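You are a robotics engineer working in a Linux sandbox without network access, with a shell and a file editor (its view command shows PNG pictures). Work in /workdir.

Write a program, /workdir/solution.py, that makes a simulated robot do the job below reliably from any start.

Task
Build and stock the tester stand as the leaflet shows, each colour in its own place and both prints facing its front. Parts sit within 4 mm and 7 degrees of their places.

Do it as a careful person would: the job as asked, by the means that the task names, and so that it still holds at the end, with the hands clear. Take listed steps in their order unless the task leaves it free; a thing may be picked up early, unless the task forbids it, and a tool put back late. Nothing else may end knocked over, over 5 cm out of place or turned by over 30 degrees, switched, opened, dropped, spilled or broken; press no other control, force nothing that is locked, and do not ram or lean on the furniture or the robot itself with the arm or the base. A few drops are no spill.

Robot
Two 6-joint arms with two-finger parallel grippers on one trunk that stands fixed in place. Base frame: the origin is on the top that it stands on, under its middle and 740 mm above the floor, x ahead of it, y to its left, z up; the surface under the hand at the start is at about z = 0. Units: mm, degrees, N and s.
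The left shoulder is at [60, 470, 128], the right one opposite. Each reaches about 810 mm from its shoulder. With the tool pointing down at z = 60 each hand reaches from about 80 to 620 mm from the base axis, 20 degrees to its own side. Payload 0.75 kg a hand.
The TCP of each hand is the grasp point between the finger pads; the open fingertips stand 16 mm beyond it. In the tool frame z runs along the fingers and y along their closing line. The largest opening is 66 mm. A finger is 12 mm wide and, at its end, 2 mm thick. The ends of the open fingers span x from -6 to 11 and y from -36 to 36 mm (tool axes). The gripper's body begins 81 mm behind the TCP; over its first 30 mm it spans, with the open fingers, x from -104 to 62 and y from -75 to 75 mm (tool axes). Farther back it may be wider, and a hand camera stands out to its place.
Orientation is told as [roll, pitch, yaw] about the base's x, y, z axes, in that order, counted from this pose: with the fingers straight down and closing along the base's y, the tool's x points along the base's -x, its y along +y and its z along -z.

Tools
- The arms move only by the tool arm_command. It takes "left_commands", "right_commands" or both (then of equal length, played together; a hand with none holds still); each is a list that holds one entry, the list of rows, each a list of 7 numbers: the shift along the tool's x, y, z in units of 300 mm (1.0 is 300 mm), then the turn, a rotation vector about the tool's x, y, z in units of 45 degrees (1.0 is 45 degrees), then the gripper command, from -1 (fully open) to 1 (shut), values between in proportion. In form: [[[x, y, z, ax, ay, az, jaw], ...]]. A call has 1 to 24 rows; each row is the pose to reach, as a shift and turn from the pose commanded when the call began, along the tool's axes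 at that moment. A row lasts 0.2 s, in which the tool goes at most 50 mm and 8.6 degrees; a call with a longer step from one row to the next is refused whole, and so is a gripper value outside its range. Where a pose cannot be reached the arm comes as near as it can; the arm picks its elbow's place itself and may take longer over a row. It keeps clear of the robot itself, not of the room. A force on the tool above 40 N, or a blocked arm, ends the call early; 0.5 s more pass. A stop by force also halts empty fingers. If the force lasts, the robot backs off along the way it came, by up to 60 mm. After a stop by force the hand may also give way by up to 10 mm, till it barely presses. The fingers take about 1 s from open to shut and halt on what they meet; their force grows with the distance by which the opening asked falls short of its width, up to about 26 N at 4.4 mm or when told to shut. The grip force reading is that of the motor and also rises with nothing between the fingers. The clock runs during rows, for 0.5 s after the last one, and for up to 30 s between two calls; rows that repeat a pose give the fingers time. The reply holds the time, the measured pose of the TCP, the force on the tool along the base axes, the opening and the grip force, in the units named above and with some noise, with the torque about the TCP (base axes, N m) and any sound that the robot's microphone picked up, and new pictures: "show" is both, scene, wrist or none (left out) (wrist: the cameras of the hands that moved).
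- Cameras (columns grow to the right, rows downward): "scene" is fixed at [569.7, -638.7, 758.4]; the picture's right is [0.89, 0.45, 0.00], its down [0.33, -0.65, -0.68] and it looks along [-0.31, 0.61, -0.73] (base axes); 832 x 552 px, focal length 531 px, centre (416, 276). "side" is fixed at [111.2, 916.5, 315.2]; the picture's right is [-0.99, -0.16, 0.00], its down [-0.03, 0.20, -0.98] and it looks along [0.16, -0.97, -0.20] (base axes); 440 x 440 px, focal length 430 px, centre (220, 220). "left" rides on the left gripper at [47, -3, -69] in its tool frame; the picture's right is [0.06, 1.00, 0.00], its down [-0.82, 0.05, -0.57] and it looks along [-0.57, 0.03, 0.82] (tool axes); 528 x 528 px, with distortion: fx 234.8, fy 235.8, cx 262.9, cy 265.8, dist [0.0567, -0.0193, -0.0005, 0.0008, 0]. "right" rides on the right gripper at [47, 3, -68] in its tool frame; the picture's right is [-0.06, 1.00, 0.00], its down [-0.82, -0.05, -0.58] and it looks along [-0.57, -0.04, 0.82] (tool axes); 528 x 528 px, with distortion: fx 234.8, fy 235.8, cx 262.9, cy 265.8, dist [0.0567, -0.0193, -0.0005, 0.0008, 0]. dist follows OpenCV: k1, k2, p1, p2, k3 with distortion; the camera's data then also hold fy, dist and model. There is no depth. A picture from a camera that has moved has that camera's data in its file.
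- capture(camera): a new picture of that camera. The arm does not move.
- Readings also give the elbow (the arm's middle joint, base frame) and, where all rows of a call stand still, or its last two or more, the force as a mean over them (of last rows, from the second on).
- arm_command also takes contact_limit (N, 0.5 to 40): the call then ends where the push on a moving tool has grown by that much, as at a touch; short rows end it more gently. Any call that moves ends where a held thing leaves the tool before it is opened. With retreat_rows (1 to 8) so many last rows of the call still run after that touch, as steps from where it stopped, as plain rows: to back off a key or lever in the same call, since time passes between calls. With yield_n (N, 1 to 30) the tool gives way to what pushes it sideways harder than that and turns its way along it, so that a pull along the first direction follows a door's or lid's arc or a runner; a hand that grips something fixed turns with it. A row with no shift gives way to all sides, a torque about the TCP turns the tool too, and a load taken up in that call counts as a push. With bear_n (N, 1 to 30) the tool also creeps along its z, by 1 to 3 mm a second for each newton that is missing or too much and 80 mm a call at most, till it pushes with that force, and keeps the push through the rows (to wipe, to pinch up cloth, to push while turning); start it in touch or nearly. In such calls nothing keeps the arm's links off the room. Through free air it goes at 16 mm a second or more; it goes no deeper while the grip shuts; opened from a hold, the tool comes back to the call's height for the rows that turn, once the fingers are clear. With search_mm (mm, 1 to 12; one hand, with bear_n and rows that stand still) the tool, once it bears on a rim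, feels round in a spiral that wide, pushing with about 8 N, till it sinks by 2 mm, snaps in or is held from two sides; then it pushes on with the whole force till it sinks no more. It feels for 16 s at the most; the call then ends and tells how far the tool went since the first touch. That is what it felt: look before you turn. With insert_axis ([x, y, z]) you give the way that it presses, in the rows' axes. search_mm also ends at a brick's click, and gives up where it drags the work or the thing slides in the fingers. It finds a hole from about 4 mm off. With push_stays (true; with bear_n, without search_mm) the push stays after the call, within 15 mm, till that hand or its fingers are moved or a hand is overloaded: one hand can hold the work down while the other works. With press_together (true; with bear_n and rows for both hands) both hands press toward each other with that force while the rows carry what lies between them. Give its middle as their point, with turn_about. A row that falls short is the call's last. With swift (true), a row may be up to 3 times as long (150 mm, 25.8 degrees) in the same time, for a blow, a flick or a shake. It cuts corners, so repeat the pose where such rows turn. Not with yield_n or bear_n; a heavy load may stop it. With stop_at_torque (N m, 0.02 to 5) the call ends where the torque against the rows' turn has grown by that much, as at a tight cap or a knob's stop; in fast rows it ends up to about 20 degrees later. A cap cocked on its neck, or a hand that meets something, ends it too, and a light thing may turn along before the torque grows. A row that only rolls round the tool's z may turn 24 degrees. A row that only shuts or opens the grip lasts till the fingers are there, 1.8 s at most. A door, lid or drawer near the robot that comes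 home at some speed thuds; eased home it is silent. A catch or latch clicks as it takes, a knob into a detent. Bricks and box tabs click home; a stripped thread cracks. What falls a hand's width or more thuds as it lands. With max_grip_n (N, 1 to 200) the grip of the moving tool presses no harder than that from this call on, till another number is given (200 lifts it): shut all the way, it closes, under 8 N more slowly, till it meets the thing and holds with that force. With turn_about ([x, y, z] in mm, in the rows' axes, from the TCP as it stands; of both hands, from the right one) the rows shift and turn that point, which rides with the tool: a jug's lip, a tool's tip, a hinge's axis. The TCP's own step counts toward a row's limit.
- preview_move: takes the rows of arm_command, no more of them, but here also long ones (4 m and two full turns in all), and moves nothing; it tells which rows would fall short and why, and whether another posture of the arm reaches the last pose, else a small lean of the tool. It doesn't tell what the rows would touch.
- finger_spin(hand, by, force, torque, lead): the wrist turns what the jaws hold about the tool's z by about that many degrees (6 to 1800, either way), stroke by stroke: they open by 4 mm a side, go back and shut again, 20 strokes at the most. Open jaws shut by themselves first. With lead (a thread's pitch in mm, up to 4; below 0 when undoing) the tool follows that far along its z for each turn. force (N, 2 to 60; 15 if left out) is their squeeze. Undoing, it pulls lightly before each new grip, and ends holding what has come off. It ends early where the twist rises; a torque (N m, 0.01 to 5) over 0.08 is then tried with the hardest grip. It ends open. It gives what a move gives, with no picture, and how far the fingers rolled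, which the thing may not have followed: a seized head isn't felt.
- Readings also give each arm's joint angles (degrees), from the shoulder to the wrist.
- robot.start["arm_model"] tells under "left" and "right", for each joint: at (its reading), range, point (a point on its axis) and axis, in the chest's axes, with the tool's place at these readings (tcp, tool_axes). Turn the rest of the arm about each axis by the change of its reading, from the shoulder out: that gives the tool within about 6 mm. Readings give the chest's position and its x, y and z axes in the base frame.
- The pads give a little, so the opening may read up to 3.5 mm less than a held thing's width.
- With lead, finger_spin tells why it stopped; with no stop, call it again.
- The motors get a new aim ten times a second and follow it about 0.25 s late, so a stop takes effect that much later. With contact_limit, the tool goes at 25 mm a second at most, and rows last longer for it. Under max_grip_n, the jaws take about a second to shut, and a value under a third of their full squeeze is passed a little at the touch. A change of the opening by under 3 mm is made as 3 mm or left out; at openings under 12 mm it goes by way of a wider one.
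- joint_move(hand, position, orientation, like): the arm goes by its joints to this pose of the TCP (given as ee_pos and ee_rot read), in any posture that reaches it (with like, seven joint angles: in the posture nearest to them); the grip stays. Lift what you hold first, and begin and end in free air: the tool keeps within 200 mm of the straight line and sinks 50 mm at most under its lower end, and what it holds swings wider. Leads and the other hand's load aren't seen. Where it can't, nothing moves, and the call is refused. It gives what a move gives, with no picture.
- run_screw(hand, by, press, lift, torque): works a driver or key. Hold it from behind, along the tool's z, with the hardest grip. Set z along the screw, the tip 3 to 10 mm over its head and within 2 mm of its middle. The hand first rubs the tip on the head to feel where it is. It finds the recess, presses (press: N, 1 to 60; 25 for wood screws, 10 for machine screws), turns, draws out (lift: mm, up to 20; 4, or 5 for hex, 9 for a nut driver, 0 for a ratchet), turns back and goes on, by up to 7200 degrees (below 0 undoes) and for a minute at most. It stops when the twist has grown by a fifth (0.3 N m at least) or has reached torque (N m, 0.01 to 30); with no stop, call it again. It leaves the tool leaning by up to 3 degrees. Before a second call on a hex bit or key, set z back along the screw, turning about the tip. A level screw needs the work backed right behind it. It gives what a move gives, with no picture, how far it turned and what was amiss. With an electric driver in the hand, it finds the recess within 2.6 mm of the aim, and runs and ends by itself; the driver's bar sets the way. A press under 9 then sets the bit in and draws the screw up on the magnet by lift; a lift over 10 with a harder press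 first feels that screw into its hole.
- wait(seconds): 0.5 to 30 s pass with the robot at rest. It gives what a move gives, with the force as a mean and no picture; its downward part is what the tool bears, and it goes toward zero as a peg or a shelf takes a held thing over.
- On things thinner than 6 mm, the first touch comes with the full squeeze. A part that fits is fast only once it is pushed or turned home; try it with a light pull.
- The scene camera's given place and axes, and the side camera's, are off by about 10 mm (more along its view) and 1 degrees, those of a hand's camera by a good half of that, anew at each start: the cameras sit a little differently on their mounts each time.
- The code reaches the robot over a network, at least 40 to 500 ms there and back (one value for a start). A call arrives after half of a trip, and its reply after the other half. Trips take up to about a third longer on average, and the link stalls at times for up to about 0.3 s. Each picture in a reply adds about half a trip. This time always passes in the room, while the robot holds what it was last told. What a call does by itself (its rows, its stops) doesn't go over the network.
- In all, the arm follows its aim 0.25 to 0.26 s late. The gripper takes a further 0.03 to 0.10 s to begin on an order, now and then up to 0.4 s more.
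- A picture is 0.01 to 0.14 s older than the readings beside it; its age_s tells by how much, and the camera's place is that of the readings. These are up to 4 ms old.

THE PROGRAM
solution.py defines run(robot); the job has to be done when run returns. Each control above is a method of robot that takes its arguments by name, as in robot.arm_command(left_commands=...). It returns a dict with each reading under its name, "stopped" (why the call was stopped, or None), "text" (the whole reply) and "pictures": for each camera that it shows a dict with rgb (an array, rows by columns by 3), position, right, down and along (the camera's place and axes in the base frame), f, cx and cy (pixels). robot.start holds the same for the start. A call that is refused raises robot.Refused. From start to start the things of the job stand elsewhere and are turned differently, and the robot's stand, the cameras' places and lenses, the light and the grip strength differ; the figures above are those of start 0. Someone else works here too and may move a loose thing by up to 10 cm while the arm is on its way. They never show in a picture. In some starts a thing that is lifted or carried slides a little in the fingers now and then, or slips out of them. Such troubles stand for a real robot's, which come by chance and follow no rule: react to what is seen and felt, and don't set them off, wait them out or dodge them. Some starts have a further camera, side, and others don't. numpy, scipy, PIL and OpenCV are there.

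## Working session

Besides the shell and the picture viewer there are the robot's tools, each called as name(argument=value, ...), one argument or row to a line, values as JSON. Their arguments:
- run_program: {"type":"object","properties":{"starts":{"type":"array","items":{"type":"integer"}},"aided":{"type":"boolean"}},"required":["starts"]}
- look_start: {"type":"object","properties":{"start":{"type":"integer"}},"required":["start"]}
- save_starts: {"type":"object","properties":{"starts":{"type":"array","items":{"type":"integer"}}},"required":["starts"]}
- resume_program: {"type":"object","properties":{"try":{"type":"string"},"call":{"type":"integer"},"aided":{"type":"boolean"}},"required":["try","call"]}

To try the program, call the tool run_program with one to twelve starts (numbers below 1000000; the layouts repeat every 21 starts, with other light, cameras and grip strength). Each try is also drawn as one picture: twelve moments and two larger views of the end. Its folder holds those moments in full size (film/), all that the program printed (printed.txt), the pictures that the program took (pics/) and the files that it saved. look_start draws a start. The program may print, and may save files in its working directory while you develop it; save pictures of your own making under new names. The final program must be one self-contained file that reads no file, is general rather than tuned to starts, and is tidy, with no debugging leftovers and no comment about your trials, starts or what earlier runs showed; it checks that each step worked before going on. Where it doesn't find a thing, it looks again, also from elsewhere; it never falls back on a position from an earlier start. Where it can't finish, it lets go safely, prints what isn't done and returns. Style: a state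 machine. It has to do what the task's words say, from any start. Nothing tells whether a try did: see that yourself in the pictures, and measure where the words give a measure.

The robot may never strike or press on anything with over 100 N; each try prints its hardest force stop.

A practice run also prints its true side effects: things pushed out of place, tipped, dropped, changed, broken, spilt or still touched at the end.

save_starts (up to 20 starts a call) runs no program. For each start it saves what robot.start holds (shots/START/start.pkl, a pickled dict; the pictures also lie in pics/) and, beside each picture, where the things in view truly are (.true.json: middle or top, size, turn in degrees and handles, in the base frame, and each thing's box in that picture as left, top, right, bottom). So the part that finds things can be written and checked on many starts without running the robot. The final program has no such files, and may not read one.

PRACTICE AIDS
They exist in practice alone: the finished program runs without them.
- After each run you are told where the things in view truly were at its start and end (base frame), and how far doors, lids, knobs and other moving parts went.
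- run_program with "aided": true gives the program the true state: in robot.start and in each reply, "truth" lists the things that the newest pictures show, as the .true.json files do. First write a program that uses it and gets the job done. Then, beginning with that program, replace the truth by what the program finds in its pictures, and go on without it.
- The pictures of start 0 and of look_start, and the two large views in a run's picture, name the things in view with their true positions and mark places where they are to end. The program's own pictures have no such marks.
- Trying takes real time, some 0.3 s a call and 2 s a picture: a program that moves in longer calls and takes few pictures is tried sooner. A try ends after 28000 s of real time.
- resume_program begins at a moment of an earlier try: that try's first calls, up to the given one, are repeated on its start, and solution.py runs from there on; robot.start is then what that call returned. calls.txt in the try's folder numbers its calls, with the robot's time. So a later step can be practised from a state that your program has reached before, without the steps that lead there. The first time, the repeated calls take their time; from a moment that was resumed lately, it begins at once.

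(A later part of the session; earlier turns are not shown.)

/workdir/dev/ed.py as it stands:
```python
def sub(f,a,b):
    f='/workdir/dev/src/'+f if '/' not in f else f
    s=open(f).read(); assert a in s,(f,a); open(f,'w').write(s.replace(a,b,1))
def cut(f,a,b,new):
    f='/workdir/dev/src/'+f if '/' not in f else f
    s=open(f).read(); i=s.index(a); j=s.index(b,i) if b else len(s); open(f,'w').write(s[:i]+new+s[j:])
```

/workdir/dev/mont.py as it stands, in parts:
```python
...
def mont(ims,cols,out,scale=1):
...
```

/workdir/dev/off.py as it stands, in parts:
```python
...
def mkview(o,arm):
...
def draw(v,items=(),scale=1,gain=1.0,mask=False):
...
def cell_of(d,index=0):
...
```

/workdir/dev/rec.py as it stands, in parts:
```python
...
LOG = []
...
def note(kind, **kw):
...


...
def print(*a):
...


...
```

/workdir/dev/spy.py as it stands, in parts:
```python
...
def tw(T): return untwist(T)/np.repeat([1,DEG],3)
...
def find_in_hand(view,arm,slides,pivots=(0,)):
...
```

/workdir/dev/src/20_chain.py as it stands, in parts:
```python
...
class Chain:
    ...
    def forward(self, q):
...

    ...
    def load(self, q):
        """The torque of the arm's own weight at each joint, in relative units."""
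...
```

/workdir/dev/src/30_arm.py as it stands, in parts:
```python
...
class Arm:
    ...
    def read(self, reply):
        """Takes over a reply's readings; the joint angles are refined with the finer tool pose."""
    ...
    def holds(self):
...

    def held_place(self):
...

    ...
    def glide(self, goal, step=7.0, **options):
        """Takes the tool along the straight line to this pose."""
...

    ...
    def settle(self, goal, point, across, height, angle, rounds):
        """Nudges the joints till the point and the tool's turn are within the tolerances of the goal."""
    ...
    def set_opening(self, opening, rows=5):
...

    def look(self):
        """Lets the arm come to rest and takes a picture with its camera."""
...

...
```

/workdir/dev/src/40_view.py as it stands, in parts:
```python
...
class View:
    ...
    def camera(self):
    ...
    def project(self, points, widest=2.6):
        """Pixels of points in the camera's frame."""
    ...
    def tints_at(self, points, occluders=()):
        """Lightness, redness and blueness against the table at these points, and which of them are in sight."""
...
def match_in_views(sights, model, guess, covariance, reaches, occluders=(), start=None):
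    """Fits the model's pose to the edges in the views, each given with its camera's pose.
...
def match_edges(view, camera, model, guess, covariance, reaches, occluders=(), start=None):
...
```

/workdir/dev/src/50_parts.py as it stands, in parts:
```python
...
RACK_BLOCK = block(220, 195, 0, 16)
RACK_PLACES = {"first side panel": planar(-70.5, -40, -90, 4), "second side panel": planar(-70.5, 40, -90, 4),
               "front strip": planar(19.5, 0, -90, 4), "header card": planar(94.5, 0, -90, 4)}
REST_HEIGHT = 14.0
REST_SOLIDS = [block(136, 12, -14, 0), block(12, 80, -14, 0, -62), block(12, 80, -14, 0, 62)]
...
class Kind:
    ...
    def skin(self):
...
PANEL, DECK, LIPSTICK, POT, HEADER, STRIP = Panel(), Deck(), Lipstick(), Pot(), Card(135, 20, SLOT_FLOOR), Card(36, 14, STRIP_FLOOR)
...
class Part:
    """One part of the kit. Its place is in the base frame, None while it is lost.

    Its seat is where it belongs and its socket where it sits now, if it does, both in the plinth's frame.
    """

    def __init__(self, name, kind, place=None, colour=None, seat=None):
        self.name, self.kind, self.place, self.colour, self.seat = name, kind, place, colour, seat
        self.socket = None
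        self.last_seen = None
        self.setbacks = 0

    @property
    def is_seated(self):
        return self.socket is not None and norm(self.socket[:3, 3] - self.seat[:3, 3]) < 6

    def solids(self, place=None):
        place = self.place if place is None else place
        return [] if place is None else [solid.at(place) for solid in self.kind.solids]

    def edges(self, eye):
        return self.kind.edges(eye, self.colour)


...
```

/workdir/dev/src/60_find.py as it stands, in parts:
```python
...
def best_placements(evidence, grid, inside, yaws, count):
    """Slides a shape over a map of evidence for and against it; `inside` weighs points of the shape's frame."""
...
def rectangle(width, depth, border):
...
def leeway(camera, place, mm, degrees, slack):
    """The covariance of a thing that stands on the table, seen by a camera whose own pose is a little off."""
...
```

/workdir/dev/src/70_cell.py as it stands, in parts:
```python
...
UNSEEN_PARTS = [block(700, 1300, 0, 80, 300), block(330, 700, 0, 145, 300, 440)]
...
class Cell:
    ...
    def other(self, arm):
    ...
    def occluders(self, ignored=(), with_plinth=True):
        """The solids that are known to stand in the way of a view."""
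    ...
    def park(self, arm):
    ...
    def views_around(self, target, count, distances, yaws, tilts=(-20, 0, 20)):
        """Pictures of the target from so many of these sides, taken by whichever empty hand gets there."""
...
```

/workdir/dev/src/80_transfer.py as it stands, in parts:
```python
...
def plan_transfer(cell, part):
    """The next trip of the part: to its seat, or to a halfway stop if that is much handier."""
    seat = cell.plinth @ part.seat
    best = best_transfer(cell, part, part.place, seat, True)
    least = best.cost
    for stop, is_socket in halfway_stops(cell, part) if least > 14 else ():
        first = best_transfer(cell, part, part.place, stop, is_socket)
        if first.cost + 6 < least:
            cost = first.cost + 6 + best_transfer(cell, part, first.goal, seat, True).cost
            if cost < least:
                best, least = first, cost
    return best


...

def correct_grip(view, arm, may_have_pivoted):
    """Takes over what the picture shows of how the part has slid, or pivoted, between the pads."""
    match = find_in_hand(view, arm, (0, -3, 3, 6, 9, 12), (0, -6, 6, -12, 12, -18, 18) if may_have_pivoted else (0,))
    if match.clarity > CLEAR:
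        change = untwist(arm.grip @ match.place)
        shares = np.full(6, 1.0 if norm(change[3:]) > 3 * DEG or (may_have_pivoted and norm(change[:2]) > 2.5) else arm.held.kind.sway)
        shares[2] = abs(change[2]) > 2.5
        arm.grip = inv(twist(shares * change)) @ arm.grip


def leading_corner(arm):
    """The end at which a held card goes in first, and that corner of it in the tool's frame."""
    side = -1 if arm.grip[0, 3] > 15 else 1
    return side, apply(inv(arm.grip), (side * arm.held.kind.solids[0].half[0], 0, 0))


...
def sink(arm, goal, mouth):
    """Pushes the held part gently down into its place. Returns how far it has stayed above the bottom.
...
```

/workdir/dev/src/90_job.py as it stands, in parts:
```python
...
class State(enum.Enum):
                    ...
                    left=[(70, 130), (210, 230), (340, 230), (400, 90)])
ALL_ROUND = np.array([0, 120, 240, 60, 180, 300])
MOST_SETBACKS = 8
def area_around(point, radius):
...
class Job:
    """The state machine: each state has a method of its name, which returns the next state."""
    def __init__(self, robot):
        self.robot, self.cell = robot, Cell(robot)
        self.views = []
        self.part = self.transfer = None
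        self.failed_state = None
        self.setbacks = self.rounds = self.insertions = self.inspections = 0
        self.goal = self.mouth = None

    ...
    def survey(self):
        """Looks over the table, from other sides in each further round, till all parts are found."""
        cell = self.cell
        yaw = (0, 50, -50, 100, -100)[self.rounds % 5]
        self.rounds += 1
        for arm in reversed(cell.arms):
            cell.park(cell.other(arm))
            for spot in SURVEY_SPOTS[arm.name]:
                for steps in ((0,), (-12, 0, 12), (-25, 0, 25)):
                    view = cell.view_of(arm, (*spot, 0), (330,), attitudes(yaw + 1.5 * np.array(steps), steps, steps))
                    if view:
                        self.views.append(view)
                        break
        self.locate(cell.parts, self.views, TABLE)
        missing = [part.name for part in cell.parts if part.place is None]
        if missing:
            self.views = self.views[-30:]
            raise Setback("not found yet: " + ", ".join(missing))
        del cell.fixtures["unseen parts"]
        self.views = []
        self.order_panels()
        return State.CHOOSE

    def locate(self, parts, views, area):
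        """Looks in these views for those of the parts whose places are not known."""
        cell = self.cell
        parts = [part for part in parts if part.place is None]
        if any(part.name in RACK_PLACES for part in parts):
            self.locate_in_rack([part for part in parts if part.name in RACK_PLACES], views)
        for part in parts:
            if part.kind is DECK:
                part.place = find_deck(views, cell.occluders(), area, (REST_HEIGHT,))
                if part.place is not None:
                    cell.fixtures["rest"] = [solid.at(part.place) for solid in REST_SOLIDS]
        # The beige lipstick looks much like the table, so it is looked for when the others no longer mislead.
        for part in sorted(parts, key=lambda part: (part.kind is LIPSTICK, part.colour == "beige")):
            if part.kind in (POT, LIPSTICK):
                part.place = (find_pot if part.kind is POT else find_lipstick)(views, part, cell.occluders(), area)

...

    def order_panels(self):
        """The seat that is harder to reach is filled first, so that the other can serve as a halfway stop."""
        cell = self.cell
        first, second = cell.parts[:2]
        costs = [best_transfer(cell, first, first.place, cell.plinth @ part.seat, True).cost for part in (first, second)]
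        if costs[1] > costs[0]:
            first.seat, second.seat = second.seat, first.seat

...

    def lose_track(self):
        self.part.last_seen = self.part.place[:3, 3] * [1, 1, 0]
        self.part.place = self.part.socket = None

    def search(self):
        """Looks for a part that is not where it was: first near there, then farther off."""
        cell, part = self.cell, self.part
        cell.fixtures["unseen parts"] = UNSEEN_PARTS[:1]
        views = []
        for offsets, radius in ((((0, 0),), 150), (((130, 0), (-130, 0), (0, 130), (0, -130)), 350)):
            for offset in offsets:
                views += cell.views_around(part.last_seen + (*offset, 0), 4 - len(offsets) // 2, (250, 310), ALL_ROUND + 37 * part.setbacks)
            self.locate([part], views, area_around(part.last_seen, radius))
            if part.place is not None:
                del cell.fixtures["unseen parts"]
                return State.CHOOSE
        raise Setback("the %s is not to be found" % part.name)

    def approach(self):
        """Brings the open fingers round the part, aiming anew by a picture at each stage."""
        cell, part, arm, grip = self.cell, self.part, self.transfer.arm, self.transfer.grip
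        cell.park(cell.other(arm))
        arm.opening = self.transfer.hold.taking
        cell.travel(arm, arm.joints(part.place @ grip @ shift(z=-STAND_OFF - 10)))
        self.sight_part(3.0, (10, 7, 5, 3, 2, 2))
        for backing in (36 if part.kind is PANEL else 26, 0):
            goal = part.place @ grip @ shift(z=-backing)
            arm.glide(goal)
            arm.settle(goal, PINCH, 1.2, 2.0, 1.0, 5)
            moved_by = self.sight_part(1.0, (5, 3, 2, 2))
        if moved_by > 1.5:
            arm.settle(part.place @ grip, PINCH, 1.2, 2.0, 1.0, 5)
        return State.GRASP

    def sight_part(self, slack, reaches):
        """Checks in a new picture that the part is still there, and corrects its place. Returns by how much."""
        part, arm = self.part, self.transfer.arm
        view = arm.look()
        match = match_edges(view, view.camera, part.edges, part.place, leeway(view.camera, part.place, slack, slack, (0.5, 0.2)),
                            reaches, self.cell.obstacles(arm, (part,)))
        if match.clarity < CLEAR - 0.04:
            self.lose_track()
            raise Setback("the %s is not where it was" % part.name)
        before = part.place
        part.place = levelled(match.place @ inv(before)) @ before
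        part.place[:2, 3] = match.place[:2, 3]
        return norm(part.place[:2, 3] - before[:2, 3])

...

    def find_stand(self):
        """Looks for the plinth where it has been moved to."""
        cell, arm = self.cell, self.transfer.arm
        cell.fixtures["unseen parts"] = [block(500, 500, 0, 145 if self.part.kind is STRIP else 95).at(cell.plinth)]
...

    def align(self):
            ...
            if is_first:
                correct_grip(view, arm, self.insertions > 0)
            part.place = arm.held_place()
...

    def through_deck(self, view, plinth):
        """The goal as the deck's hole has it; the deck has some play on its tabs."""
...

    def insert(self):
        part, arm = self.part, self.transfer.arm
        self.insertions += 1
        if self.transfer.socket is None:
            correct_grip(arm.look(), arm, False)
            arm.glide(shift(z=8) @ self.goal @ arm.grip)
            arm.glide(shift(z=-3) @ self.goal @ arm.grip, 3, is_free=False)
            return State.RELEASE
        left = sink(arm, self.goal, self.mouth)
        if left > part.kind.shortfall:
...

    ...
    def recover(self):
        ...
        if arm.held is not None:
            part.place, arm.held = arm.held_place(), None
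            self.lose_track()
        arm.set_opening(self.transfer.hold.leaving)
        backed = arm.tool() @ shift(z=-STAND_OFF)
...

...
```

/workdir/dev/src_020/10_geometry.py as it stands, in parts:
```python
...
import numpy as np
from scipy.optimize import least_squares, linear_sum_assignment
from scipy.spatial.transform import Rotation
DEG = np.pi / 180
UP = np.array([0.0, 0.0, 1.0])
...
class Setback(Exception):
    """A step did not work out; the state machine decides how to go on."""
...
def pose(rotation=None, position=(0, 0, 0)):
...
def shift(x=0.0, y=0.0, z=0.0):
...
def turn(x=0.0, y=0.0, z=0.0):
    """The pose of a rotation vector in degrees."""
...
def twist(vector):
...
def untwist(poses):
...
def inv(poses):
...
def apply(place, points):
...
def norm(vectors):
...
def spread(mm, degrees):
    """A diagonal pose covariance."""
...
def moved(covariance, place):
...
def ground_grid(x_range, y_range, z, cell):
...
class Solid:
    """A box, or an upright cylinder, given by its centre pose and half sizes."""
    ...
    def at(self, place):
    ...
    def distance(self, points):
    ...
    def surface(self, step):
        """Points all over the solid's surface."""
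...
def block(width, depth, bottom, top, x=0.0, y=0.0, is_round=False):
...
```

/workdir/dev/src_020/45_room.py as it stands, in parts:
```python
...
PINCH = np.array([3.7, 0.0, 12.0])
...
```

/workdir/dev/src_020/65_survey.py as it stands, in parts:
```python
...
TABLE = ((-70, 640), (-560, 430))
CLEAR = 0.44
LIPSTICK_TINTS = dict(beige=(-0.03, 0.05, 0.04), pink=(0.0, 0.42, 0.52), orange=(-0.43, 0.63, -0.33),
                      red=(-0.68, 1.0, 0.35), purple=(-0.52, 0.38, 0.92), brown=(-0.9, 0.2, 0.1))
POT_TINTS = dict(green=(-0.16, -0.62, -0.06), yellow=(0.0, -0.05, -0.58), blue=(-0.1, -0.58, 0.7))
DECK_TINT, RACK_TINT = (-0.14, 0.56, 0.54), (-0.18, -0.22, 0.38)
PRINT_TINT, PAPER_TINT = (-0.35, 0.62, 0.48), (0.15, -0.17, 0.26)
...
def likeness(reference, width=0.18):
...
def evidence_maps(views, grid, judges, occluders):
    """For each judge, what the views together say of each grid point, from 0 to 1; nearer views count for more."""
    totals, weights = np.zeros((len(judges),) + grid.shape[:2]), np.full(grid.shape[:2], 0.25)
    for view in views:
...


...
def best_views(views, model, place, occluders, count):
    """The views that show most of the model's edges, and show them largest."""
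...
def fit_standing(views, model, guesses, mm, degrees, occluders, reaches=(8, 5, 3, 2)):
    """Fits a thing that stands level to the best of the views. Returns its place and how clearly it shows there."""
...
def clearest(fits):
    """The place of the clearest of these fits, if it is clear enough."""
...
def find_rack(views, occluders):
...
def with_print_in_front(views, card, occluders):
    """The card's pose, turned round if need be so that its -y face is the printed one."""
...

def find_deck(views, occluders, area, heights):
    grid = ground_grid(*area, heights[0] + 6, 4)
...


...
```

View /workdir/v/a.png

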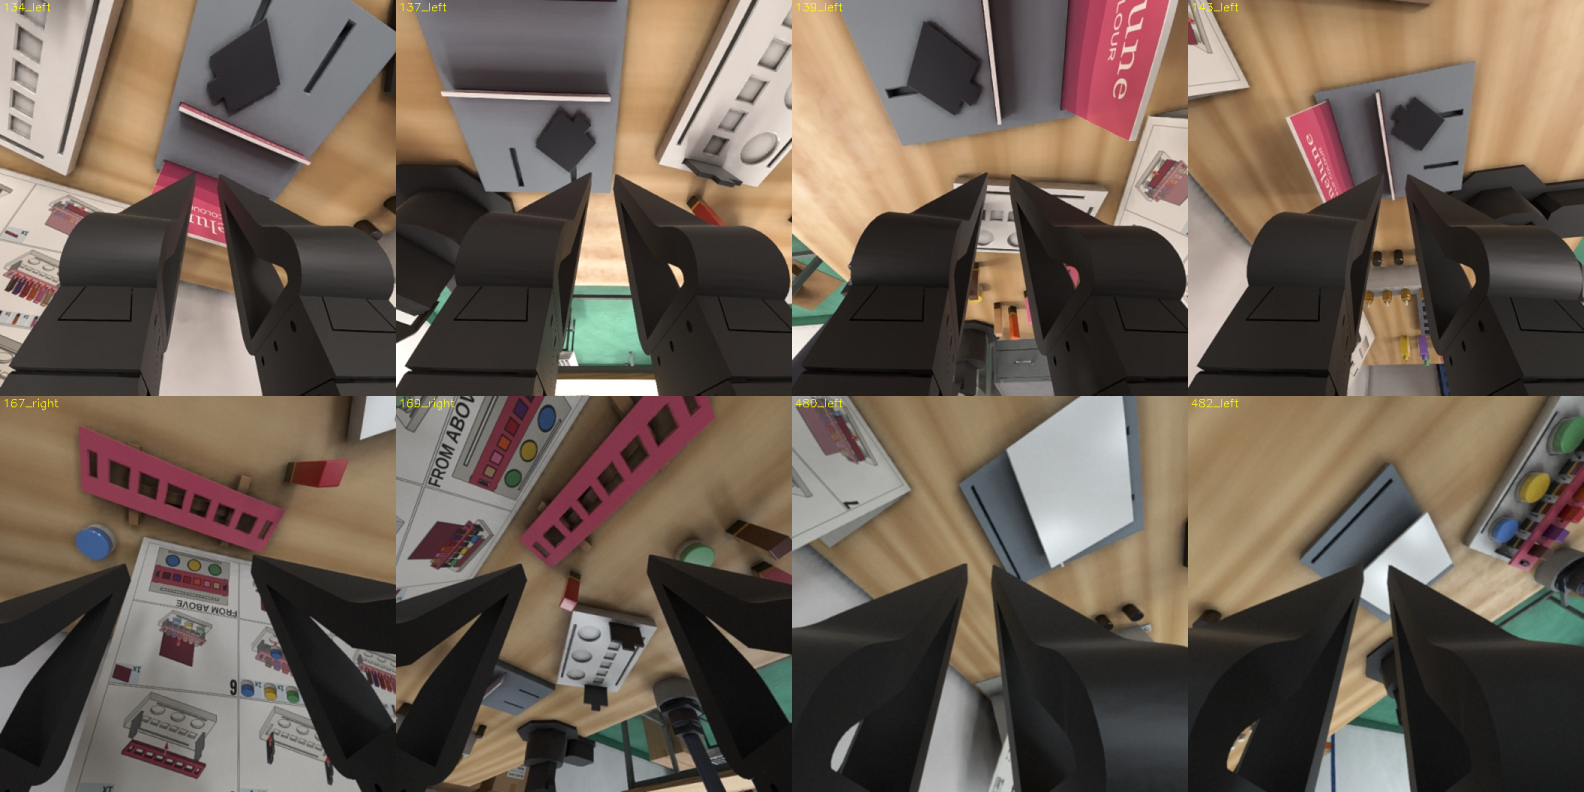

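```bash
cd /workdir && cat > dev/src/67_fallen.py <<'E'


# ---------------------------------------------------------------- finding a part that lies anyhow

VOXEL = 3.5


def colour_zones(part):
    """The part's pieces of one colour each, with the judge of that colour."""
    kind = part.kind
    if kind is LIPSTICK:
        return [([block(19, 19, 0, 18)], darkness), ([block(19, 19, 20, 74)], likeness(LIPSTICK_TINTS[part.colour], 0.25))]
    if kind is POT:
        return [([block(40, 40, 15, 28, is_round=True)], likeness(POT_TINTS[part.colour], 0.25))]
    if isinstance(kind, Card):
        return [(kind.solids, lambda tints: np.maximum(likeness(PAPER_TINT)(tints), likeness(PRINT_TINT, 0.3)(tints)))]
    return [(kind.solids, darkness if kind is PANEL else likeness(DECK_TINT, 0.25))]


def probes(solids, others):
    """Points just inside and just outside the edges of these solids, with weights for and against their colour."""
    def along_edges(solid, grow):
        half = np.maximum(solid.half + grow, 0.1)
        points = Solid(np.eye(4), half).surface(max(solid.half.max() / 5, 7))
        points = points[np.isclose(abs(points), half).sum(1) > 1]
        if solid.is_round:
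            points[:, :2] *= half[0] / norm(points[:, :2])[:, None]
        return apply(solid.place, points)

    inside, outside = (np.vstack([along_edges(solid, grow) for solid in solids]) for grow in (-3, 4))
    outside = outside[np.min([solid.distance(outside) for solid in others], 0) > 3]
    return np.vstack([inside, outside]), np.r_[np.full(len(inside), 1 / len(inside)), np.full(len(outside), -1 / len(outside))]


def about(centre, rotations, positions):
    """Poses that have these rotations and put the centre at these positions."""
    poses = np.tile(np.eye(4), (len(positions), 1, 1))
    poses[:, :3, :3] = rotations
    poses[:, :3, 3] = positions - rotations @ centre
    return poses


def likely_poses(views, part, occluders, area, count):
    """The poses, out of all, in which the part's colours best fill what the views show of them."""
    zones, body = colour_zones(part), part.kind.solids[0]
    grid = np.array([ground_grid(*area, z, VOXEL) for z in np.arange(0, min(2 * body.half.max() + 40, 150), VOXEL)])
    evidence = evidence_maps(views, grid, [judge for _, judge in zones], [solid.at(shift(z=-4)) for solid in occluders])
    tests = [probes(solids, part.kind.solids) for solids, _ in zones]
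    centre, random = body.place[:3, 3], np.random.default_rng(0)

    def merits(poses):
        result = 1.0
        for values, (points, weights) in zip(evidence, tests):
            voxels = (poses[:, :3, :3] @ points.T + (poses[:, :3, 3] - grid[0, 0, 0])[..., None]) / VOXEL
            found = map_coordinates(values, np.moveaxis(voxels, 1, 0)[::-1], order=1)
            result = result * np.maximum(found @ weights, 0.01)
        return result

    def climbed(poses, mm):
        for _ in range(3):
            trials = np.repeat(poses, 12, 0)
            steps = random.normal(size=(2, len(trials), 3)) * mm * (np.arange(len(trials)) % 12 > 0)[:, None]
            trials = about(centre, Rotation.from_rotvec(steps[0] / body.half.max()).as_matrix() @ trials[:, :3, :3],
                           trials[:, :3, :3] @ centre + trials[:, :3, 3] + steps[1])
            poses = trials[merits(trials).reshape(-1, 12).argmax(1) + 12 * np.arange(len(poses))]
        return poses

    chances = (evidence[0] - gaussian_filter(evidence[0], 0.6 * body.half.max() / VOXEL)).clip(0).ravel() ** 2 + 1e-12
    positions = grid.reshape(-1, 3)[random.choice(len(chances), 12000, p=chances / chances.sum())]
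    angles = random.uniform(-1, 1, (len(positions), 3)) * [180, 180, 180]
    angles[::2, :2] = np.round(angles[::2, :2] / 90) * 90
    poses = about(zones[0][0][0].place[:3, 3], Rotation.from_euler("xyz", angles, degrees=True).as_matrix(), positions)
    for kept, mm in ((400, 0.15 * body.half.max()), (150, 4), (60, 2), (60, 1)):
        poses = climbed(poses[np.argsort(-merits(poses))[:kept]], mm)
    distinct = []
    for place in poses[np.argsort(-merits(poses))]:
        solids = part.solids(place)
        if all(np.min([solid.distance(apply(other, part.kind.skin)) for solid in solids], 0).max() > 6 for other in distinct):
            distinct.append(place)
    return distinct[:count]


def fit_lying(views, part, guess, occluders):
    """Fits the part's whole pose to several views at once. Returns it and how clearly the part shows there."""
    views = best_views(views, part.edges, guess, occluders, 5)
    if len(views) < 2:
        return guess, 0.0
    body = part.kind.solids[0]
    covariance = moved(spread(4, 300 / np.maximum(np.roll(body.half, 1), np.roll(body.half, 2))), body.place)
    place = match_in_views([(view, view.camera) for view in views], part.edges, guess, covariance, (8, 5, 4, 3, 3), occluders).place
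    return place, np.mean([match_edges(view, view.camera, part.edges, place, leeway(view.camera, place, 0.5, 0.5, (1, 0.25)),
                                       (3, 2), occluders).clarity for view in views])
E
python3 - <<'E'
exec(open('/workdir/dev/ed.py').read())
sub('10_geometry.py','from scipy.optimize','from scipy.ndimage import gaussian_filter, map_coordinates\nfrom scipy.optimize')
sub('65_survey.py','np.zeros((len(judges),) + grid.shape[:2]), np.full(grid.shape[:2], 0.25)','np.zeros((len(judges),) + grid.shape[:-1]), np.full(grid.shape[:-1], 0.25)')
E
cat > dev/t_fall.py <<'E'
exec(open('/workdir/dev/off.py').read())
def case(d,name,nth=0,count=4):
    c,log,notes=cell_of('runs/'+d)
    idx=[i for i,o in enumerate(log) if o['tag']=='search '+name and o['pictures']][nth:nth+count]
    part=[p for p in c.parts if p.name==name][0]
    for p in c.parts:
        if p is part: break
        p.place=c.plinth@p.seat
    origin=part.place[:3,3].copy();part.place=None
    views=[mkview(log[i],a) for i in idx for a in c.arms if a.name in log[i]['pictures']]
    tr=[t for t in log[idx[0]].get('truth',[]) if t['name'] in name]
    return c,part,views,origin,tr
def show(c,part,views,origin,tr,ims,R=150):
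    t0=time.time();occ=c.occluders((part,))
    g=likely_poses(views,part,occ,area_around(origin,R),3);t1=time.time()
    fits=[fit_lying(views,part,p,occ) for p in g]
    print(part.name,'time',round(t1-t0,1),round(time.time()-t1,1),[(t['centre'],t['yaw'],t['tilt']) for t in tr])
    for p,(f,cl) in zip(g,fits):
        ctr=np.mean([part.kind.skin.min(0),part.kind.skin.max(0)],0)
        print('  ',apply(p,ctr),p[2,:3],'->',apply(f,ctr),f[2,:3],round(cl,2))
    f=max(fits,key=lambda f:f[1])[0]
    ims+=[draw(v,[(part.edges,f)]) for v in views[:2]]
if __name__=='__main__':
    ims=[]
    for a in [('020_start22','second side panel'),('020_start28','lipstick deck'),('020_start28','header card'),('019_start7','lipstick deck')]:
        show(*case(*a),ims)
    mont(ims,4,'/workdir/v/a.png',0.75)
E
python3 dev/t_fall.py
```

```text
second side panel time 1.5 0.7 [([207.0, 264.0, 19.0], -144.0, 90), ([177.0, 81.0, 40.0], 167.0, 0)]
   [212.39 264.58  16.89] [ 1.    0.   -0.01] -> [211.44 262.39  26.12] [ 0.98 -0.13 -0.12] 0.63
   [210.21 264.01  18.06] [ 0.99  0.11 -0.11] -> [211.12 262.24  25.71] [ 0.98 -0.14 -0.15] 0.63
   [212.45 263.22  22.69] [ 0.94  0.05 -0.33] -> [211.41 262.3   26.17] [ 0.98 -0.14 -0.14] 0.63
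lipstick deck time 1.5 0.6 [([449.0, -193.0, 17.0], -96.0, 0)]
   [ 447.14 -186.63   24.1 ] [-0.08  0.24 -0.97] -> [ 446.88 -191.41   17.39] [ 0.    0.02 -1.  ] 0.73
   [ 445.4  -209.15   15.01] [ 0.07 -0.01  1.  ] -> [ 445.2  -207.44   17.5 ] [0.   0.04 1.  ] 0.52
   [ 445.25 -209.32   15.96] [-0.08 -0.19  0.98] -> [ 444.85 -210.65   17.83] [ 0.   -0.03  1.  ] 0.49
header card time 1.6 0.4 [([308.0, 288.0, 32.0], -90.0, 102)]
   [360.02 263.08  79.98] [-0.    0.01 -1.  ] -> [357.42 265.18  80.24] [-0.07  0.04 -1.  ] 0.15
   [362.5  246.57  79.82] [0.   0.15 0.99] -> [362.8  244.88  81.44] [-0.03  0.14  0.99] 0.12
   [362.24 277.71  79.4 ] [ 0.04 -0.06 -1.  ] -> [366.05 276.94  85.11] [ 0.09 -0.03 -1.  ] 0.1
lipstick deck time 1.5 0.6 [([478.0, -201.0, 17.0], -89.0, 0)]
   [ 477.12 -199.55   15.32] [-0.01  0.01  1.  ] -> [ 475.63 -199.72   17.28] [ 0.   -0.03  1.  ] 0.76
   [ 475.12 -196.04   18.97] [-0.07 -0.04  1.  ] -> [ 475.64 -199.71   17.29] [ 0.   -0.03  1.  ] 0.76
   [ 476.35 -202.43   14.47] [-0.07 -0.18  0.98] -> [ 475.63 -199.72   17.3 ] [-0.    0.03  1.  ] 0.76
```

View /workdir/v/a.png

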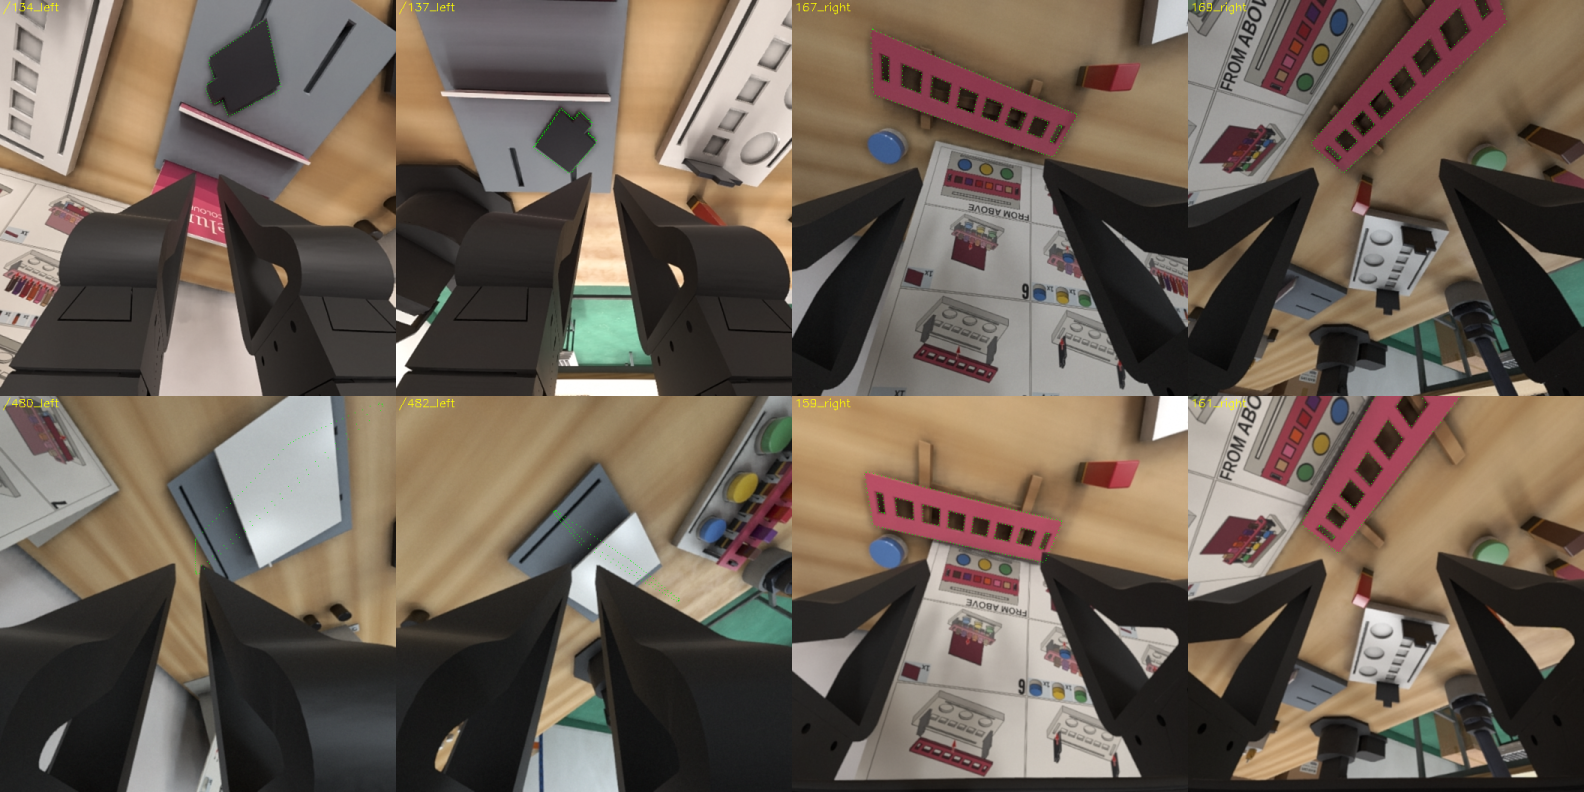

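```bash
cd /workdir && cat > /tmp/a.py <<'E'
exec(open('/workdir/dev/t_fall.py').read().split("if __name__")[0])
c,part,views,origin,tr=case('020_start28','header card')
print(origin,c.plinth[:3,3])
for v in views:
    t,ok=v.tints_at(np.array([[308,288,34.],[280,260,30],[330,300,40]]));print(v.table,t,ok,v.camera[:3,3])
c,part,views,origin,tr=case('020_start22','second side panel')
print(origin,c.plinth[:3,3],[ (t['centre']) for o in load('runs/020_start22')[:20] for t in o.get('truth',[]) if 'plinth' in t['name']][:1])
occ=c.occluders((part,));g=likely_poses(views,part,occ,area_around(origin,150),3)
f,cl=fit_lying(views,part,g[0],occ)
ims=[]
for v in views:
    u=v.project(apply(inv(v.camera)@f,[(0,0,30)]))[0]
    im=draw(v,[(part.edges,f)],3,1.6);x,y=(u*3).astype(int);ims.append(im[max(0,y-220):y+220,max(0,x-220):x+220])
    print(v.camera[:3,3])
mont(ims,4,'/workdir/v/b.png',0.9)
E
python3 /tmp/a.py
```

```text
[427.93 300.92   4.  ] [233.93  27.66   0.  ]
[150.01 126.6   93.63] [[ 0.45 -0.19  0.3 ]
 [ 0.46 -0.2   0.3 ]
 [ 0.5  -0.19  0.3 ]] [ True  True  True] [391.19 208.82 312.66]
[157.65 135.51 102.44] [[-0.11 -0.16  0.27]
 [ 0.41 -0.18  0.28]
 [-1.02 -0.11  0.23]] [False  True False] [493.79 272.58 303.15]
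[154.61 130.25  95.81] [[ 0.53 -0.2   0.31]
 [ 0.51 -0.2   0.31]
 [ 0.53 -0.2   0.31]] [False False False] [457.05 295.93 244.52]
[163.24 143.5  113.98] [[ 0.38 -0.15  0.24]
 [ 0.44 -0.16  0.24]
 [ 0.35 -0.15  0.23]] [ True  True  True] [480.21 217.01 244.5 ]
[167.25 340.91   4.  ] [275.76  39.93   0.  ] [[275.0, 40.0, 11.0]]
[219.3  224.82 249.59]
[277.48 233.42 250.68]
[253.39 262.97 248.37]
[239.83 197.59 309.54]
```

View /workdir/v/b.png

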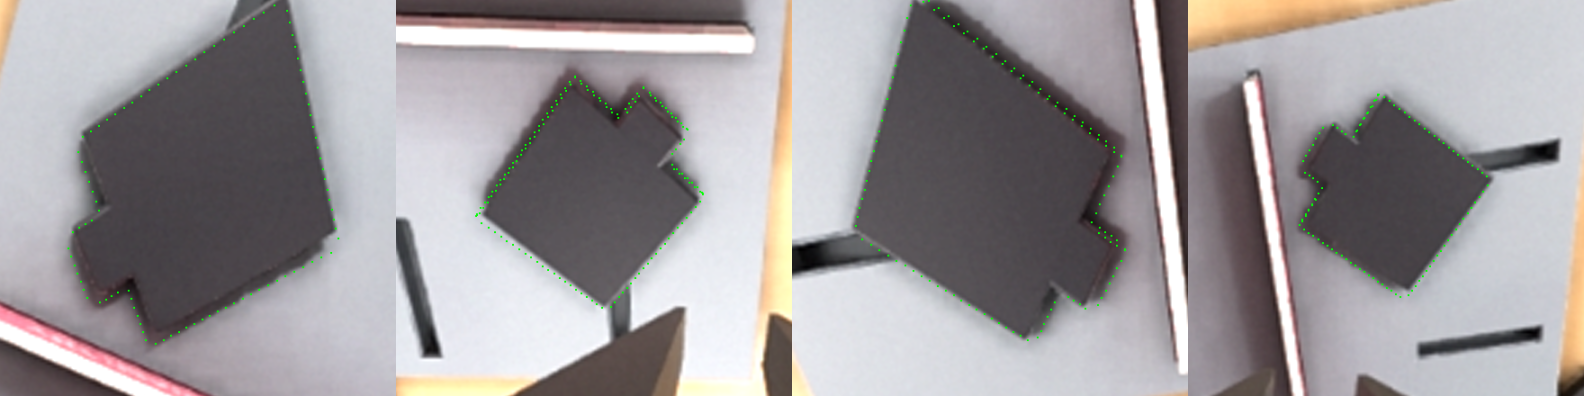

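```bash
cd /workdir && python3 - <<'E'
exec(open('/workdir/dev/ed.py').read())
f='67_fallen.py'
sub(f,'''VOXEL = 3.5


''','')
sub(f,'''def likely_poses(views, part, occluders, area, count):
    """The poses, out of all, in which the part's colours best fill what the views show of them."""
    zones, body = colour_zones(part), part.kind.solids[0]
    grid = np.array([ground_grid(*area, z, VOXEL) for z in np.arange(0, min(2 * body.half.max() + 40, 150), VOXEL)])
''','''def likely_poses(views, part, occluders, area, count):
    """The poses, out of all, in which the part's colours best fill what the views show of them."""
    zones, body = colour_zones(part), part.kind.solids[0]
    voxel = max(3.0, body.half.max() / 20)
    grid = np.array([ground_grid(*area, z, voxel) for z in np.arange(0, min(2 * body.half.max() + 50, 170), voxel)])
''')
sub(f,'[..., None]) / VOXEL','[..., None]) / voxel')
sub(f,'body.half.max() / VOXEL','body.half.max() / voxel')
cut(f,'def fit_lying',None,'''def fit_jointly(views, part, guess, covariance, occluders):
    """Fits the part to several views at once. Returns its place and how clearly it shows there."""
    sights = [(view, view.camera) for view in views]
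    place = match_in_views(sights, part.edges, guess, covariance, (8, 5, 4, 3, 3), occluders).place
    return place, np.mean([match_edges(view, camera, part.edges, place, leeway(camera, place, 0.5, 0.5, (1, 0.25)),
                                       (3, 2), occluders).clarity for view, camera in sights])


def laid_flat(part, place, supports):
    """The part's pose if it rests with a face on the table or on the support under it; None if it is far from that."""
    axis = abs(place[2, :3]).argmax()
    normal, centre = place[:3, axis] * np.sign(place[2, axis]), part.kind.solids[0].place[:3, 3]
    if normal[2] < np.cos(15 * DEG):
        return None
    flat = about(centre, turn(*np.cross(normal, UP) / DEG)[:3, :3] @ place[:3, :3], apply(place, [centre]))[0]
    points = apply(flat, part.kind.skin)
    bottom = points[:, 2].min()
    tops = [(solid, solid.place[2, 3] + solid.half[2]) for solid in supports if solid.place[2, 2] > 0.999]
    level = max([0] + [top for solid, top in tops
                       if top < bottom + 8 and (solid.distance(points * [1, 1, 0] + (top - 1) * UP) < 0).mean() > 0.02])
    return shift(z=level - bottom) @ flat if bottom < level + 10 else None


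def fit_lying(views, part, guess, occluders):
    """Fits a part that may lie flat or be propped on something. Returns its place and how clearly it shows there."""
    views = best_views(views, part.edges, guess, occluders, 5)
    if len(views) < 2:
        return guess, 0.0
    body = part.kind.solids[0]
    if part.kind is DECK and guess[2, 2] < 0:
        guess = guess @ body.place @ turn(x=180) @ inv(body.place)
    levers = np.maximum(np.roll(body.half, 1), np.roll(body.half, 2))
    place, clarity = fit_jointly(views, part, guess, moved(spread(4, 300 / levers), body.place), occluders)
    flat = laid_flat(part, place, occluders)
    if flat is not None:
        level = moved(spread((3, 3, 0.3), (0.1, 0.1, 4)), body.place @ pose(flat[:3, :3].T))
        flat, flat_clarity = fit_jointly(views, part, flat, level, occluders)
        if flat_clarity > clarity - 0.07:
            return flat, flat_clarity
    return place, clarity - 0.07


def find_lying(views, part, occluders, area):
    return clearest(fit_lying(views, part, guess, occluders) for guess in likely_poses(views, part, occluders, area, 4))
''')
sub('/workdir/dev/t_fall.py','R=150','R=240')
E
python3 dev/t_fall.py
```

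```text
second side panel time 2.8 1.3 [([207.0, 264.0, 19.0], -144.0, 90), ([177.0, 81.0, 40.0], 167.0, 0)]
   [212.92 264.01  21.67] [ 0.98 -0.05 -0.19] -> [208.63 263.78  19.16] [ 1. -0. -0.] 0.57
   [212.57 263.97  19.06] [ 1.   -0.01 -0.02] -> [208.64 263.77  19.16] [ 1. -0. -0.] 0.57
   [213.45 262.35  23.75] [-0.96 -0.04 -0.28] -> [208.63 263.78  19.17] [-1.  0. -0.] 0.57
lipstick deck time 0.8 1.1 [([449.0, -193.0, 17.0], -96.0, 0)]
   [ 447.08 -186.82   16.62] [ 0.09 -0.02  1.  ] -> [ 446.91 -191.38   17.25] [-0.  0.  1.] 0.72
   [ 447.35 -185.5    17.44] [0.12 0.11 0.99] -> [ 446.91 -191.39   17.26] [-0.  0.  1.] 0.72
   [ 447.75 -190.26   11.7 ] [ 0.07 -0.02 -1.  ] -> [ 446.9  -191.39   17.27] [-0.  0.  1.] 0.72
header card time 1.8 0.5 [([308.0, 288.0, 32.0], -90.0, 102)]
   [519.93 124.11  81.88] [-0.98 -0.18 -0.04] -> [520.36 118.    85.01] [-1. -0.  0.] 0.12
   [520.25 121.46  82.19] [ 0.99 -0.15 -0.04] -> [520.05 120.49  84.96] [ 1. -0. -0.] 0.1
   [512.17 125.33  83.28] [ 0.99 -0.11 -0.01] -> [510.34 125.6   84.98] [ 1. -0. -0.] 0.08
lipstick deck time 0.9 1.2 [([478.0, -201.0, 17.0], -89.0, 0)]
   [ 475.36 -208.36   20.21] [-0.17  0.03 -0.99] -> [ 475.7  -199.7    17.38] [-0.  0.  1.] 0.75
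   [ 477.61 -198.84   14.03] [-0.02  0.14  0.99] -> [ 475.7  -199.71   17.36] [ 0. -0.  1.] 0.75
   [ 474.78 -197.31   21.81] [-0.01 -0.13  0.99] -> [ 475.7  -199.7    17.38] [ 0. -0.  1.] 0.75
```

```bash
cd /workdir && python3 - <<'E'
exec(open('/workdir/dev/ed.py').read())
f='67_fallen.py'
sub(f,'''        solids = part.solids(place)
        if all(np.min([solid.distance(apply(other, part.kind.skin)) for solid in solids], 0).max() > 6 for other in distinct):
''','''        skins = [apply(inv(other) @ place, part.kind.skin) for other in distinct]
        if all(np.min([solid.distance(skin) for solid in part.kind.solids], 0).max() > 6 + body.half.max() / 12 for skin in skins):
''')
cut(f,'def find_lying',None,'''def find_lost(views, part, stations, occluders, area):
    """Looks for a part at the stations where it may stand in a slot, then standing on the table, then lying anyhow."""
    place = clearest(fit_standing(views, part.edges, [station], 1.5, 1, occluders, (4, 3, 2)) for station in stations)
    if place is None and part.kind in (POT, LIPSTICK):
        place = (find_pot if part.kind is POT else find_lipstick)(views, part, occluders, area)
    if place is None:
        place = clearest(fit_lying(views, part, guess, occluders) for guess in likely_poses(views, part, occluders, area, 4))
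    return place
''')
f='90_job.py'
cut(f,'    def locate(self','    def order_panels','''    def locate_parts(self):
        """Looks in the views so far for the parts whose places are not known yet."""
        cell, views = self.cell, self.views
        parts = [part for part in cell.parts if part.place is None]
        if any(part.name in RACK_PLACES for part in parts):
            self.locate_rack([part for part in parts if part.name in RACK_PLACES])
        for part in parts:
            if part.kind is DECK:
                part.place = find_deck(views, cell.occluders(), TABLE)
                if part.place is not None:
                    cell.fixtures["rest"] = [solid.at(part.place) for solid in REST_SOLIDS]
        # The beige lipstick looks much like the table, so it is looked for when the others no longer mislead.
        for part in sorted(parts, key=lambda part: (part.kind is LIPSTICK, part.colour == "beige")):
            if part.kind in (POT, LIPSTICK):
                part.place = (find_pot if part.kind is POT else find_lipstick)(views, part, cell.occluders(), TABLE)

    def locate_rack(self, parts):
        cell = self.cell
        rack = find_rack(self.views, cell.occluders())
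        if rack is not None:
            cell.fixtures["rack"] = [RACK_BLOCK.at(rack)]
            for part in parts:
                part.place = rack @ RACK_PLACES[part.name]
            for part in parts:
                if isinstance(part.kind, Card):
                    part.place = with_print_in_front(self.views, part, cell.occluders((part,)))
                part.home = part.place

''')
sub(f,'self.locate(cell.parts, self.views, TABLE)','self.locate_parts()')
cut(f,'    def lose_track','    def approach','''    def lose_track(self, point=None):
        part = self.part
        part.last_seen = (part.solids()[0].place[:3, 3] if point is None else point) * [1, 1, 0]
        part.place = part.socket = None

    def search(self):
        """Looks for a part that is not where it was: first near there, then farther off."""
        cell, part = self.cell, self.part
        size = part.kind.solids[0].half.max()
        cell.fixtures["unseen parts"] = [UNSEEN_PARTS[0], block(300, 300, 0, 2 * min(size, 85), *part.last_seen[:2])]
        stations = [] if part.home is None else [part.home]
        for offset in SEARCH_OFFSETS:
            spot = part.last_seen + (*offset, 0)
            for _ in range(2):
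                views = cell.views_around(spot, 4, np.array([240, 300]) + size / 2, ALL_ROUND + 37 * part.setbacks, (-10, 5))
                place = find_lost(views, part, stations, cell.occluders((part,)), area_around(spot, 130 + size))
                if place is None or place[2, 2] > 0.999 or norm(part.solids(place)[0].place[:2, 3] - spot[:2]) < 50:
                    break
                spot = part.solids(place)[0].place[:3, 3]
            if place is not None:
                part.place = place
                del cell.fixtures["unseen parts"]
                return State.CHOOSE
        raise Setback("the %s is not to be found" % part.name)

''')
sub(f,'''ALL_ROUND = np.array([0, 120, 240, 60, 180, 300])''','''SEARCH_OFFSETS = ((0, 0), (-170, 0), (0, -170), (0, 170), (170, 0))
ALL_ROUND = np.array([0, 180, 90, 270, 45, 225, 135, 315])''')
sub(f,'''            part.place, arm.held = arm.held_place(), None
            self.lose_track()
''','''            # It has dropped out a moment before the arm could stop, so a little way back toward where it came from.
            before, now = (part.solids(place)[0].place[:3, 3] for place in (part.place, arm.held_place()))
            arm.held = None
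            self.lose_track(now + (before - now) * min(1, 60 / (norm(before - now) + 1e-9)))
''')
cut(f,'''        for backing in (36 if''','''    def sight_part''','''        for backing in (36 if part.kind is PANEL else 26, 3 if hold.is_shallow else 0):
            goal = part.place @ grip @ shift(z=-backing)
            arm.glide(goal)
            arm.settle(goal, PINCH, 1.2, 2.0, 1.0, 5)
            moved_by = self.sight_part(1.0, (5, 3, 2, 2))
        if moved_by > 1.5:
            arm.settle(part.place @ grip @ shift(z=-backing), PINCH, 1.2, 2.0, 1.0, 5)
        if hold.is_shallow:
            arm.glide(shift(z=-2.5) @ part.place @ grip, 2, is_free=False)
        return State.GRASP

''')
sub(f,'''        cell, part, arm, grip = self.cell, self.part, self.transfer.arm, self.transfer.grip
        cell.park(cell.other(arm))
        arm.opening = self.transfer.hold.taking
''','''        cell, part = self.cell, self.part
        arm, hold, grip = self.transfer.arm, self.transfer.hold, self.transfer.grip
        cell.park(cell.other(arm))
        arm.opening = hold.taking
''')
sub(f,'''        part.socket = None
        arm.glide(shift(z=lift_for''','''        part.socket = None
        self.is_grip_sure = part.place[2, 2] > 0.999 and not self.transfer.hold.is_shallow
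        arm.glide(shift(z=lift_for''')
sub(f,'''                correct_grip(view, arm, self.insertions > 0)''','''                self.correct_grip(view)''')
sub(f,'''            correct_grip(arm.look(), arm, False)
''','''            self.correct_grip(arm.look())
''')
sub(f,'''    def through_deck(''','''    def correct_grip(self, view):
        """Takes over what the picture shows of how the part sits between the pads."""
        arm = self.transfer.arm
        if self.is_grip_sure:
            arm.grip = slid_grip(view, arm, self.insertions > 0)
        else:
            arm.grip = measured_grip(view, arm)

    def through_deck(''')
sub(f,'''        self.insertions += 1
        if self.transfer.socket is None:
            self.correct_grip(arm.look())
''','''        if self.transfer.socket is None:
            self.correct_grip(arm.look())
''')
sub(f,'''        left = sink(arm''','''        self.insertions += 1
        left = sink(arm''')
sub(f,'''        self.failed_state = None
''','''        self.is_grip_sure = True
''')
sub(f,'self.setbacks = self.rounds = self.insertions = self.inspections = 0','self.setbacks = self.rounds = self.insertions = 0')
sub('50_parts.py','''        self.socket = None
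        self.last_seen = None
''','''        self.socket = self.home = self.last_seen = None
''')
sub('50_parts.py','''both in the plinth's frame.
''','''both in the plinth's frame.
    Its home is its place in the rack, if it comes from there.
''')
f='65_survey.py'
cut(f,'def find_deck','def find_stand','''def find_deck(views, occluders, area):
    grid = ground_grid(*area, REST_HEIGHT + 6, 4)
    evidence = evidence_maps(views, grid, [likeness(DECK_TINT)], occluders)[0] - 0.15
    guesses = best_placements(evidence, grid, rectangle(232, 56, 12), np.arange(0, 180, 3), 2)
    return clearest(fit_standing(views, Part("deck", DECK).edges, [shift(z=REST_HEIGHT) @ guess], 6, 3, occluders, (12, 8, 5, 3, 2))
                    for guess in guesses)


''')
f='80_transfer.py'
cut(f,'def correct_grip','def leading_corner','''def slid_grip(view, arm, may_have_pivoted):
    """The grip after what the picture shows of how the part has slid, or pivoted, between the pads."""
    match = find_in_hand(view, arm, (0, -3, 3, 6, 9, 12), (0, -6, 6, -12, 12, -18, 18) if may_have_pivoted else (0,))
    if match.clarity < CLEAR:
        return arm.grip
    change = untwist(arm.grip @ match.place)
    shares = np.full(6, 1.0 if norm(change[3:]) > 3 * DEG or (may_have_pivoted and norm(change[:2]) > 2.5) else arm.held.kind.sway)
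    shares[2] = abs(change[2]) > 2.5
    return inv(twist(shares * change)) @ arm.grip


def measured_grip(view, arm):
    """The grip on a part that was taken up from where it had fallen, and may sit between the pads in any way."""
    mount, pads = arm.mount(), arm.grip @ shift(*PINCH)
    covariance = moved(spread((3, 0.3, 3), (2, 6, 2)), pads) + moved(spread(0.15, 0.1), arm.grip @ mount)
    steps = list(itertools.product((0, -5, 5), (0, -5, 5), (0, -10, 10)))
    matches = [match_edges(view, mount, arm.held.edges, inv(pads @ shift(x, 0, z) @ turn(y=pivot) @ shift(*-PINCH)), covariance, (6, 4, 3, 2))
               for x, z, pivot in steps]
    best = max(zip(matches, steps), key=lambda pair: pair[0].clarity - 0.002 * norm(pair[1]))[0]
    return inv(best.place) if best.clarity > CLEAR else arm.grip


''')
sub(f,'''    least = best.cost
''','''    # A lipstick that lies is better stood up first, since the hand that has picked it up sees little of the deck.
    least = best.cost + 30 * (part.kind is LIPSTICK and part.place[2, 2] < 0.5)
''')
E
cat >> dev/spy.py <<'E'
_mg=measured_grip
def measured_grip(view,arm):
    g=_mg(view,arm);print(' measured',tw(arm.grip@inv(g)),'gap',arm.gap)
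    note('measured',name=arm.held.name,grip=arm.grip,fit=inv(g),arm=arm.name);return g
_fl=find_lost
def find_lost(views,part,*a):
    p=_fl(views,part,*a)
    print(' lost',len(views),None if p is None else (part.solids(p)[0].place[:3,3].round(1),p[2,:3]),[(t['centre'],t['tilt']) for o in LOG[-1:] for t in o.get('truth',[]) if t['name'] in part.name])
    return p
E
cat > dev/drop.py <<'E'


# ---- dev only: staged drops, to exercise the recovery
DROP={}
_carry=Job.carry
def carry(self):
    arm,part=self.transfer.arm,self.part
    if not DROP:
        seed=int(abs(self.robot.start['left_ee_pos'][0]*10+self.robot.start['right_ee_pos'][2]*1000));r=np.random.default_rng(seed)
        names=[p.name for p in self.cell.parts];DROP['r']=r
        DROP['names']=set(WHICH(names,r))
    if part.name in DROP['names']:
        DROP['names'].remove(part.name);pl=arm.play;n=int(DROP['r'].integers(2,6))
        def play(aims,**k):
            del arm.play
            jaw=float(np.clip(1-2*(arm.width+8)/66,-1,1))
            a=np.array(aims[:n+3]);steps=untwist(inv(arm.chain.forward(arm.aim))@arm.chain.forward(a))
            rows=[(s/np.repeat([300,45*DEG],3)).tolist()+[1.0 if i<n else jaw] for i,s in enumerate(steps)]
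            arm.read(arm.robot.arm_command(**{arm.name+'_commands':[rows]}));arm.aim=arm.q.copy() if arm.reply['stopped'] else a[-1]
            arm.set_opening(arm.width+8,3) if not arm.holds() else None
            h=arm.held;arm.held=None;arm.set_opening(arm.width+8,3);arm.held=h;arm.gap=0
            raise Setback('staged drop of the '+part.name)
        arm.play=play
    return _carry(self)
Job.carry=carry
def WHICH(n,r): return [n[r.integers(2)],n[2],*r.choice(n[3:9],2,replace=False),n[9+r.integers(3)]]
E
dev/build.sh dev/spy.py dev/drop.py && python3 dev/t_fall.py | grep -A1 time
```

```text
2414 solution.py
second side panel time 2.8 1.2 [([207.0, 264.0, 19.0], -144.0, 90), ([177.0, 81.0, 40.0], 167.0, 0)]
   [212.92 264.01  21.67] [ 0.98 -0.05 -0.19] -> [208.63 263.78  19.16] [ 1. -0. -0.] 0.57
--
lipstick deck time 0.9 1.1 [([449.0, -193.0, 17.0], -96.0, 0)]
   [ 447.08 -186.82   16.62] [ 0.09 -0.02  1.  ] -> [ 446.91 -191.38   17.25] [-0.  0.  1.] 0.72
--
header card time 2.6 0.8 [([308.0, 288.0, 32.0], -90.0, 102)]
   [519.93 124.11  81.88] [-0.98 -0.18 -0.04] -> [520.36 118.    85.01] [-1. -0.  0.] 0.12
--
lipstick deck time 1.0 1.1 [([478.0, -201.0, 17.0], -89.0, 0)]
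   [ 475.36 -208.36   20.21] [-0.17  0.03 -0.99] -> [ 475.7  -199.7    17.38] [-0.  0.  1.] 0.75
```

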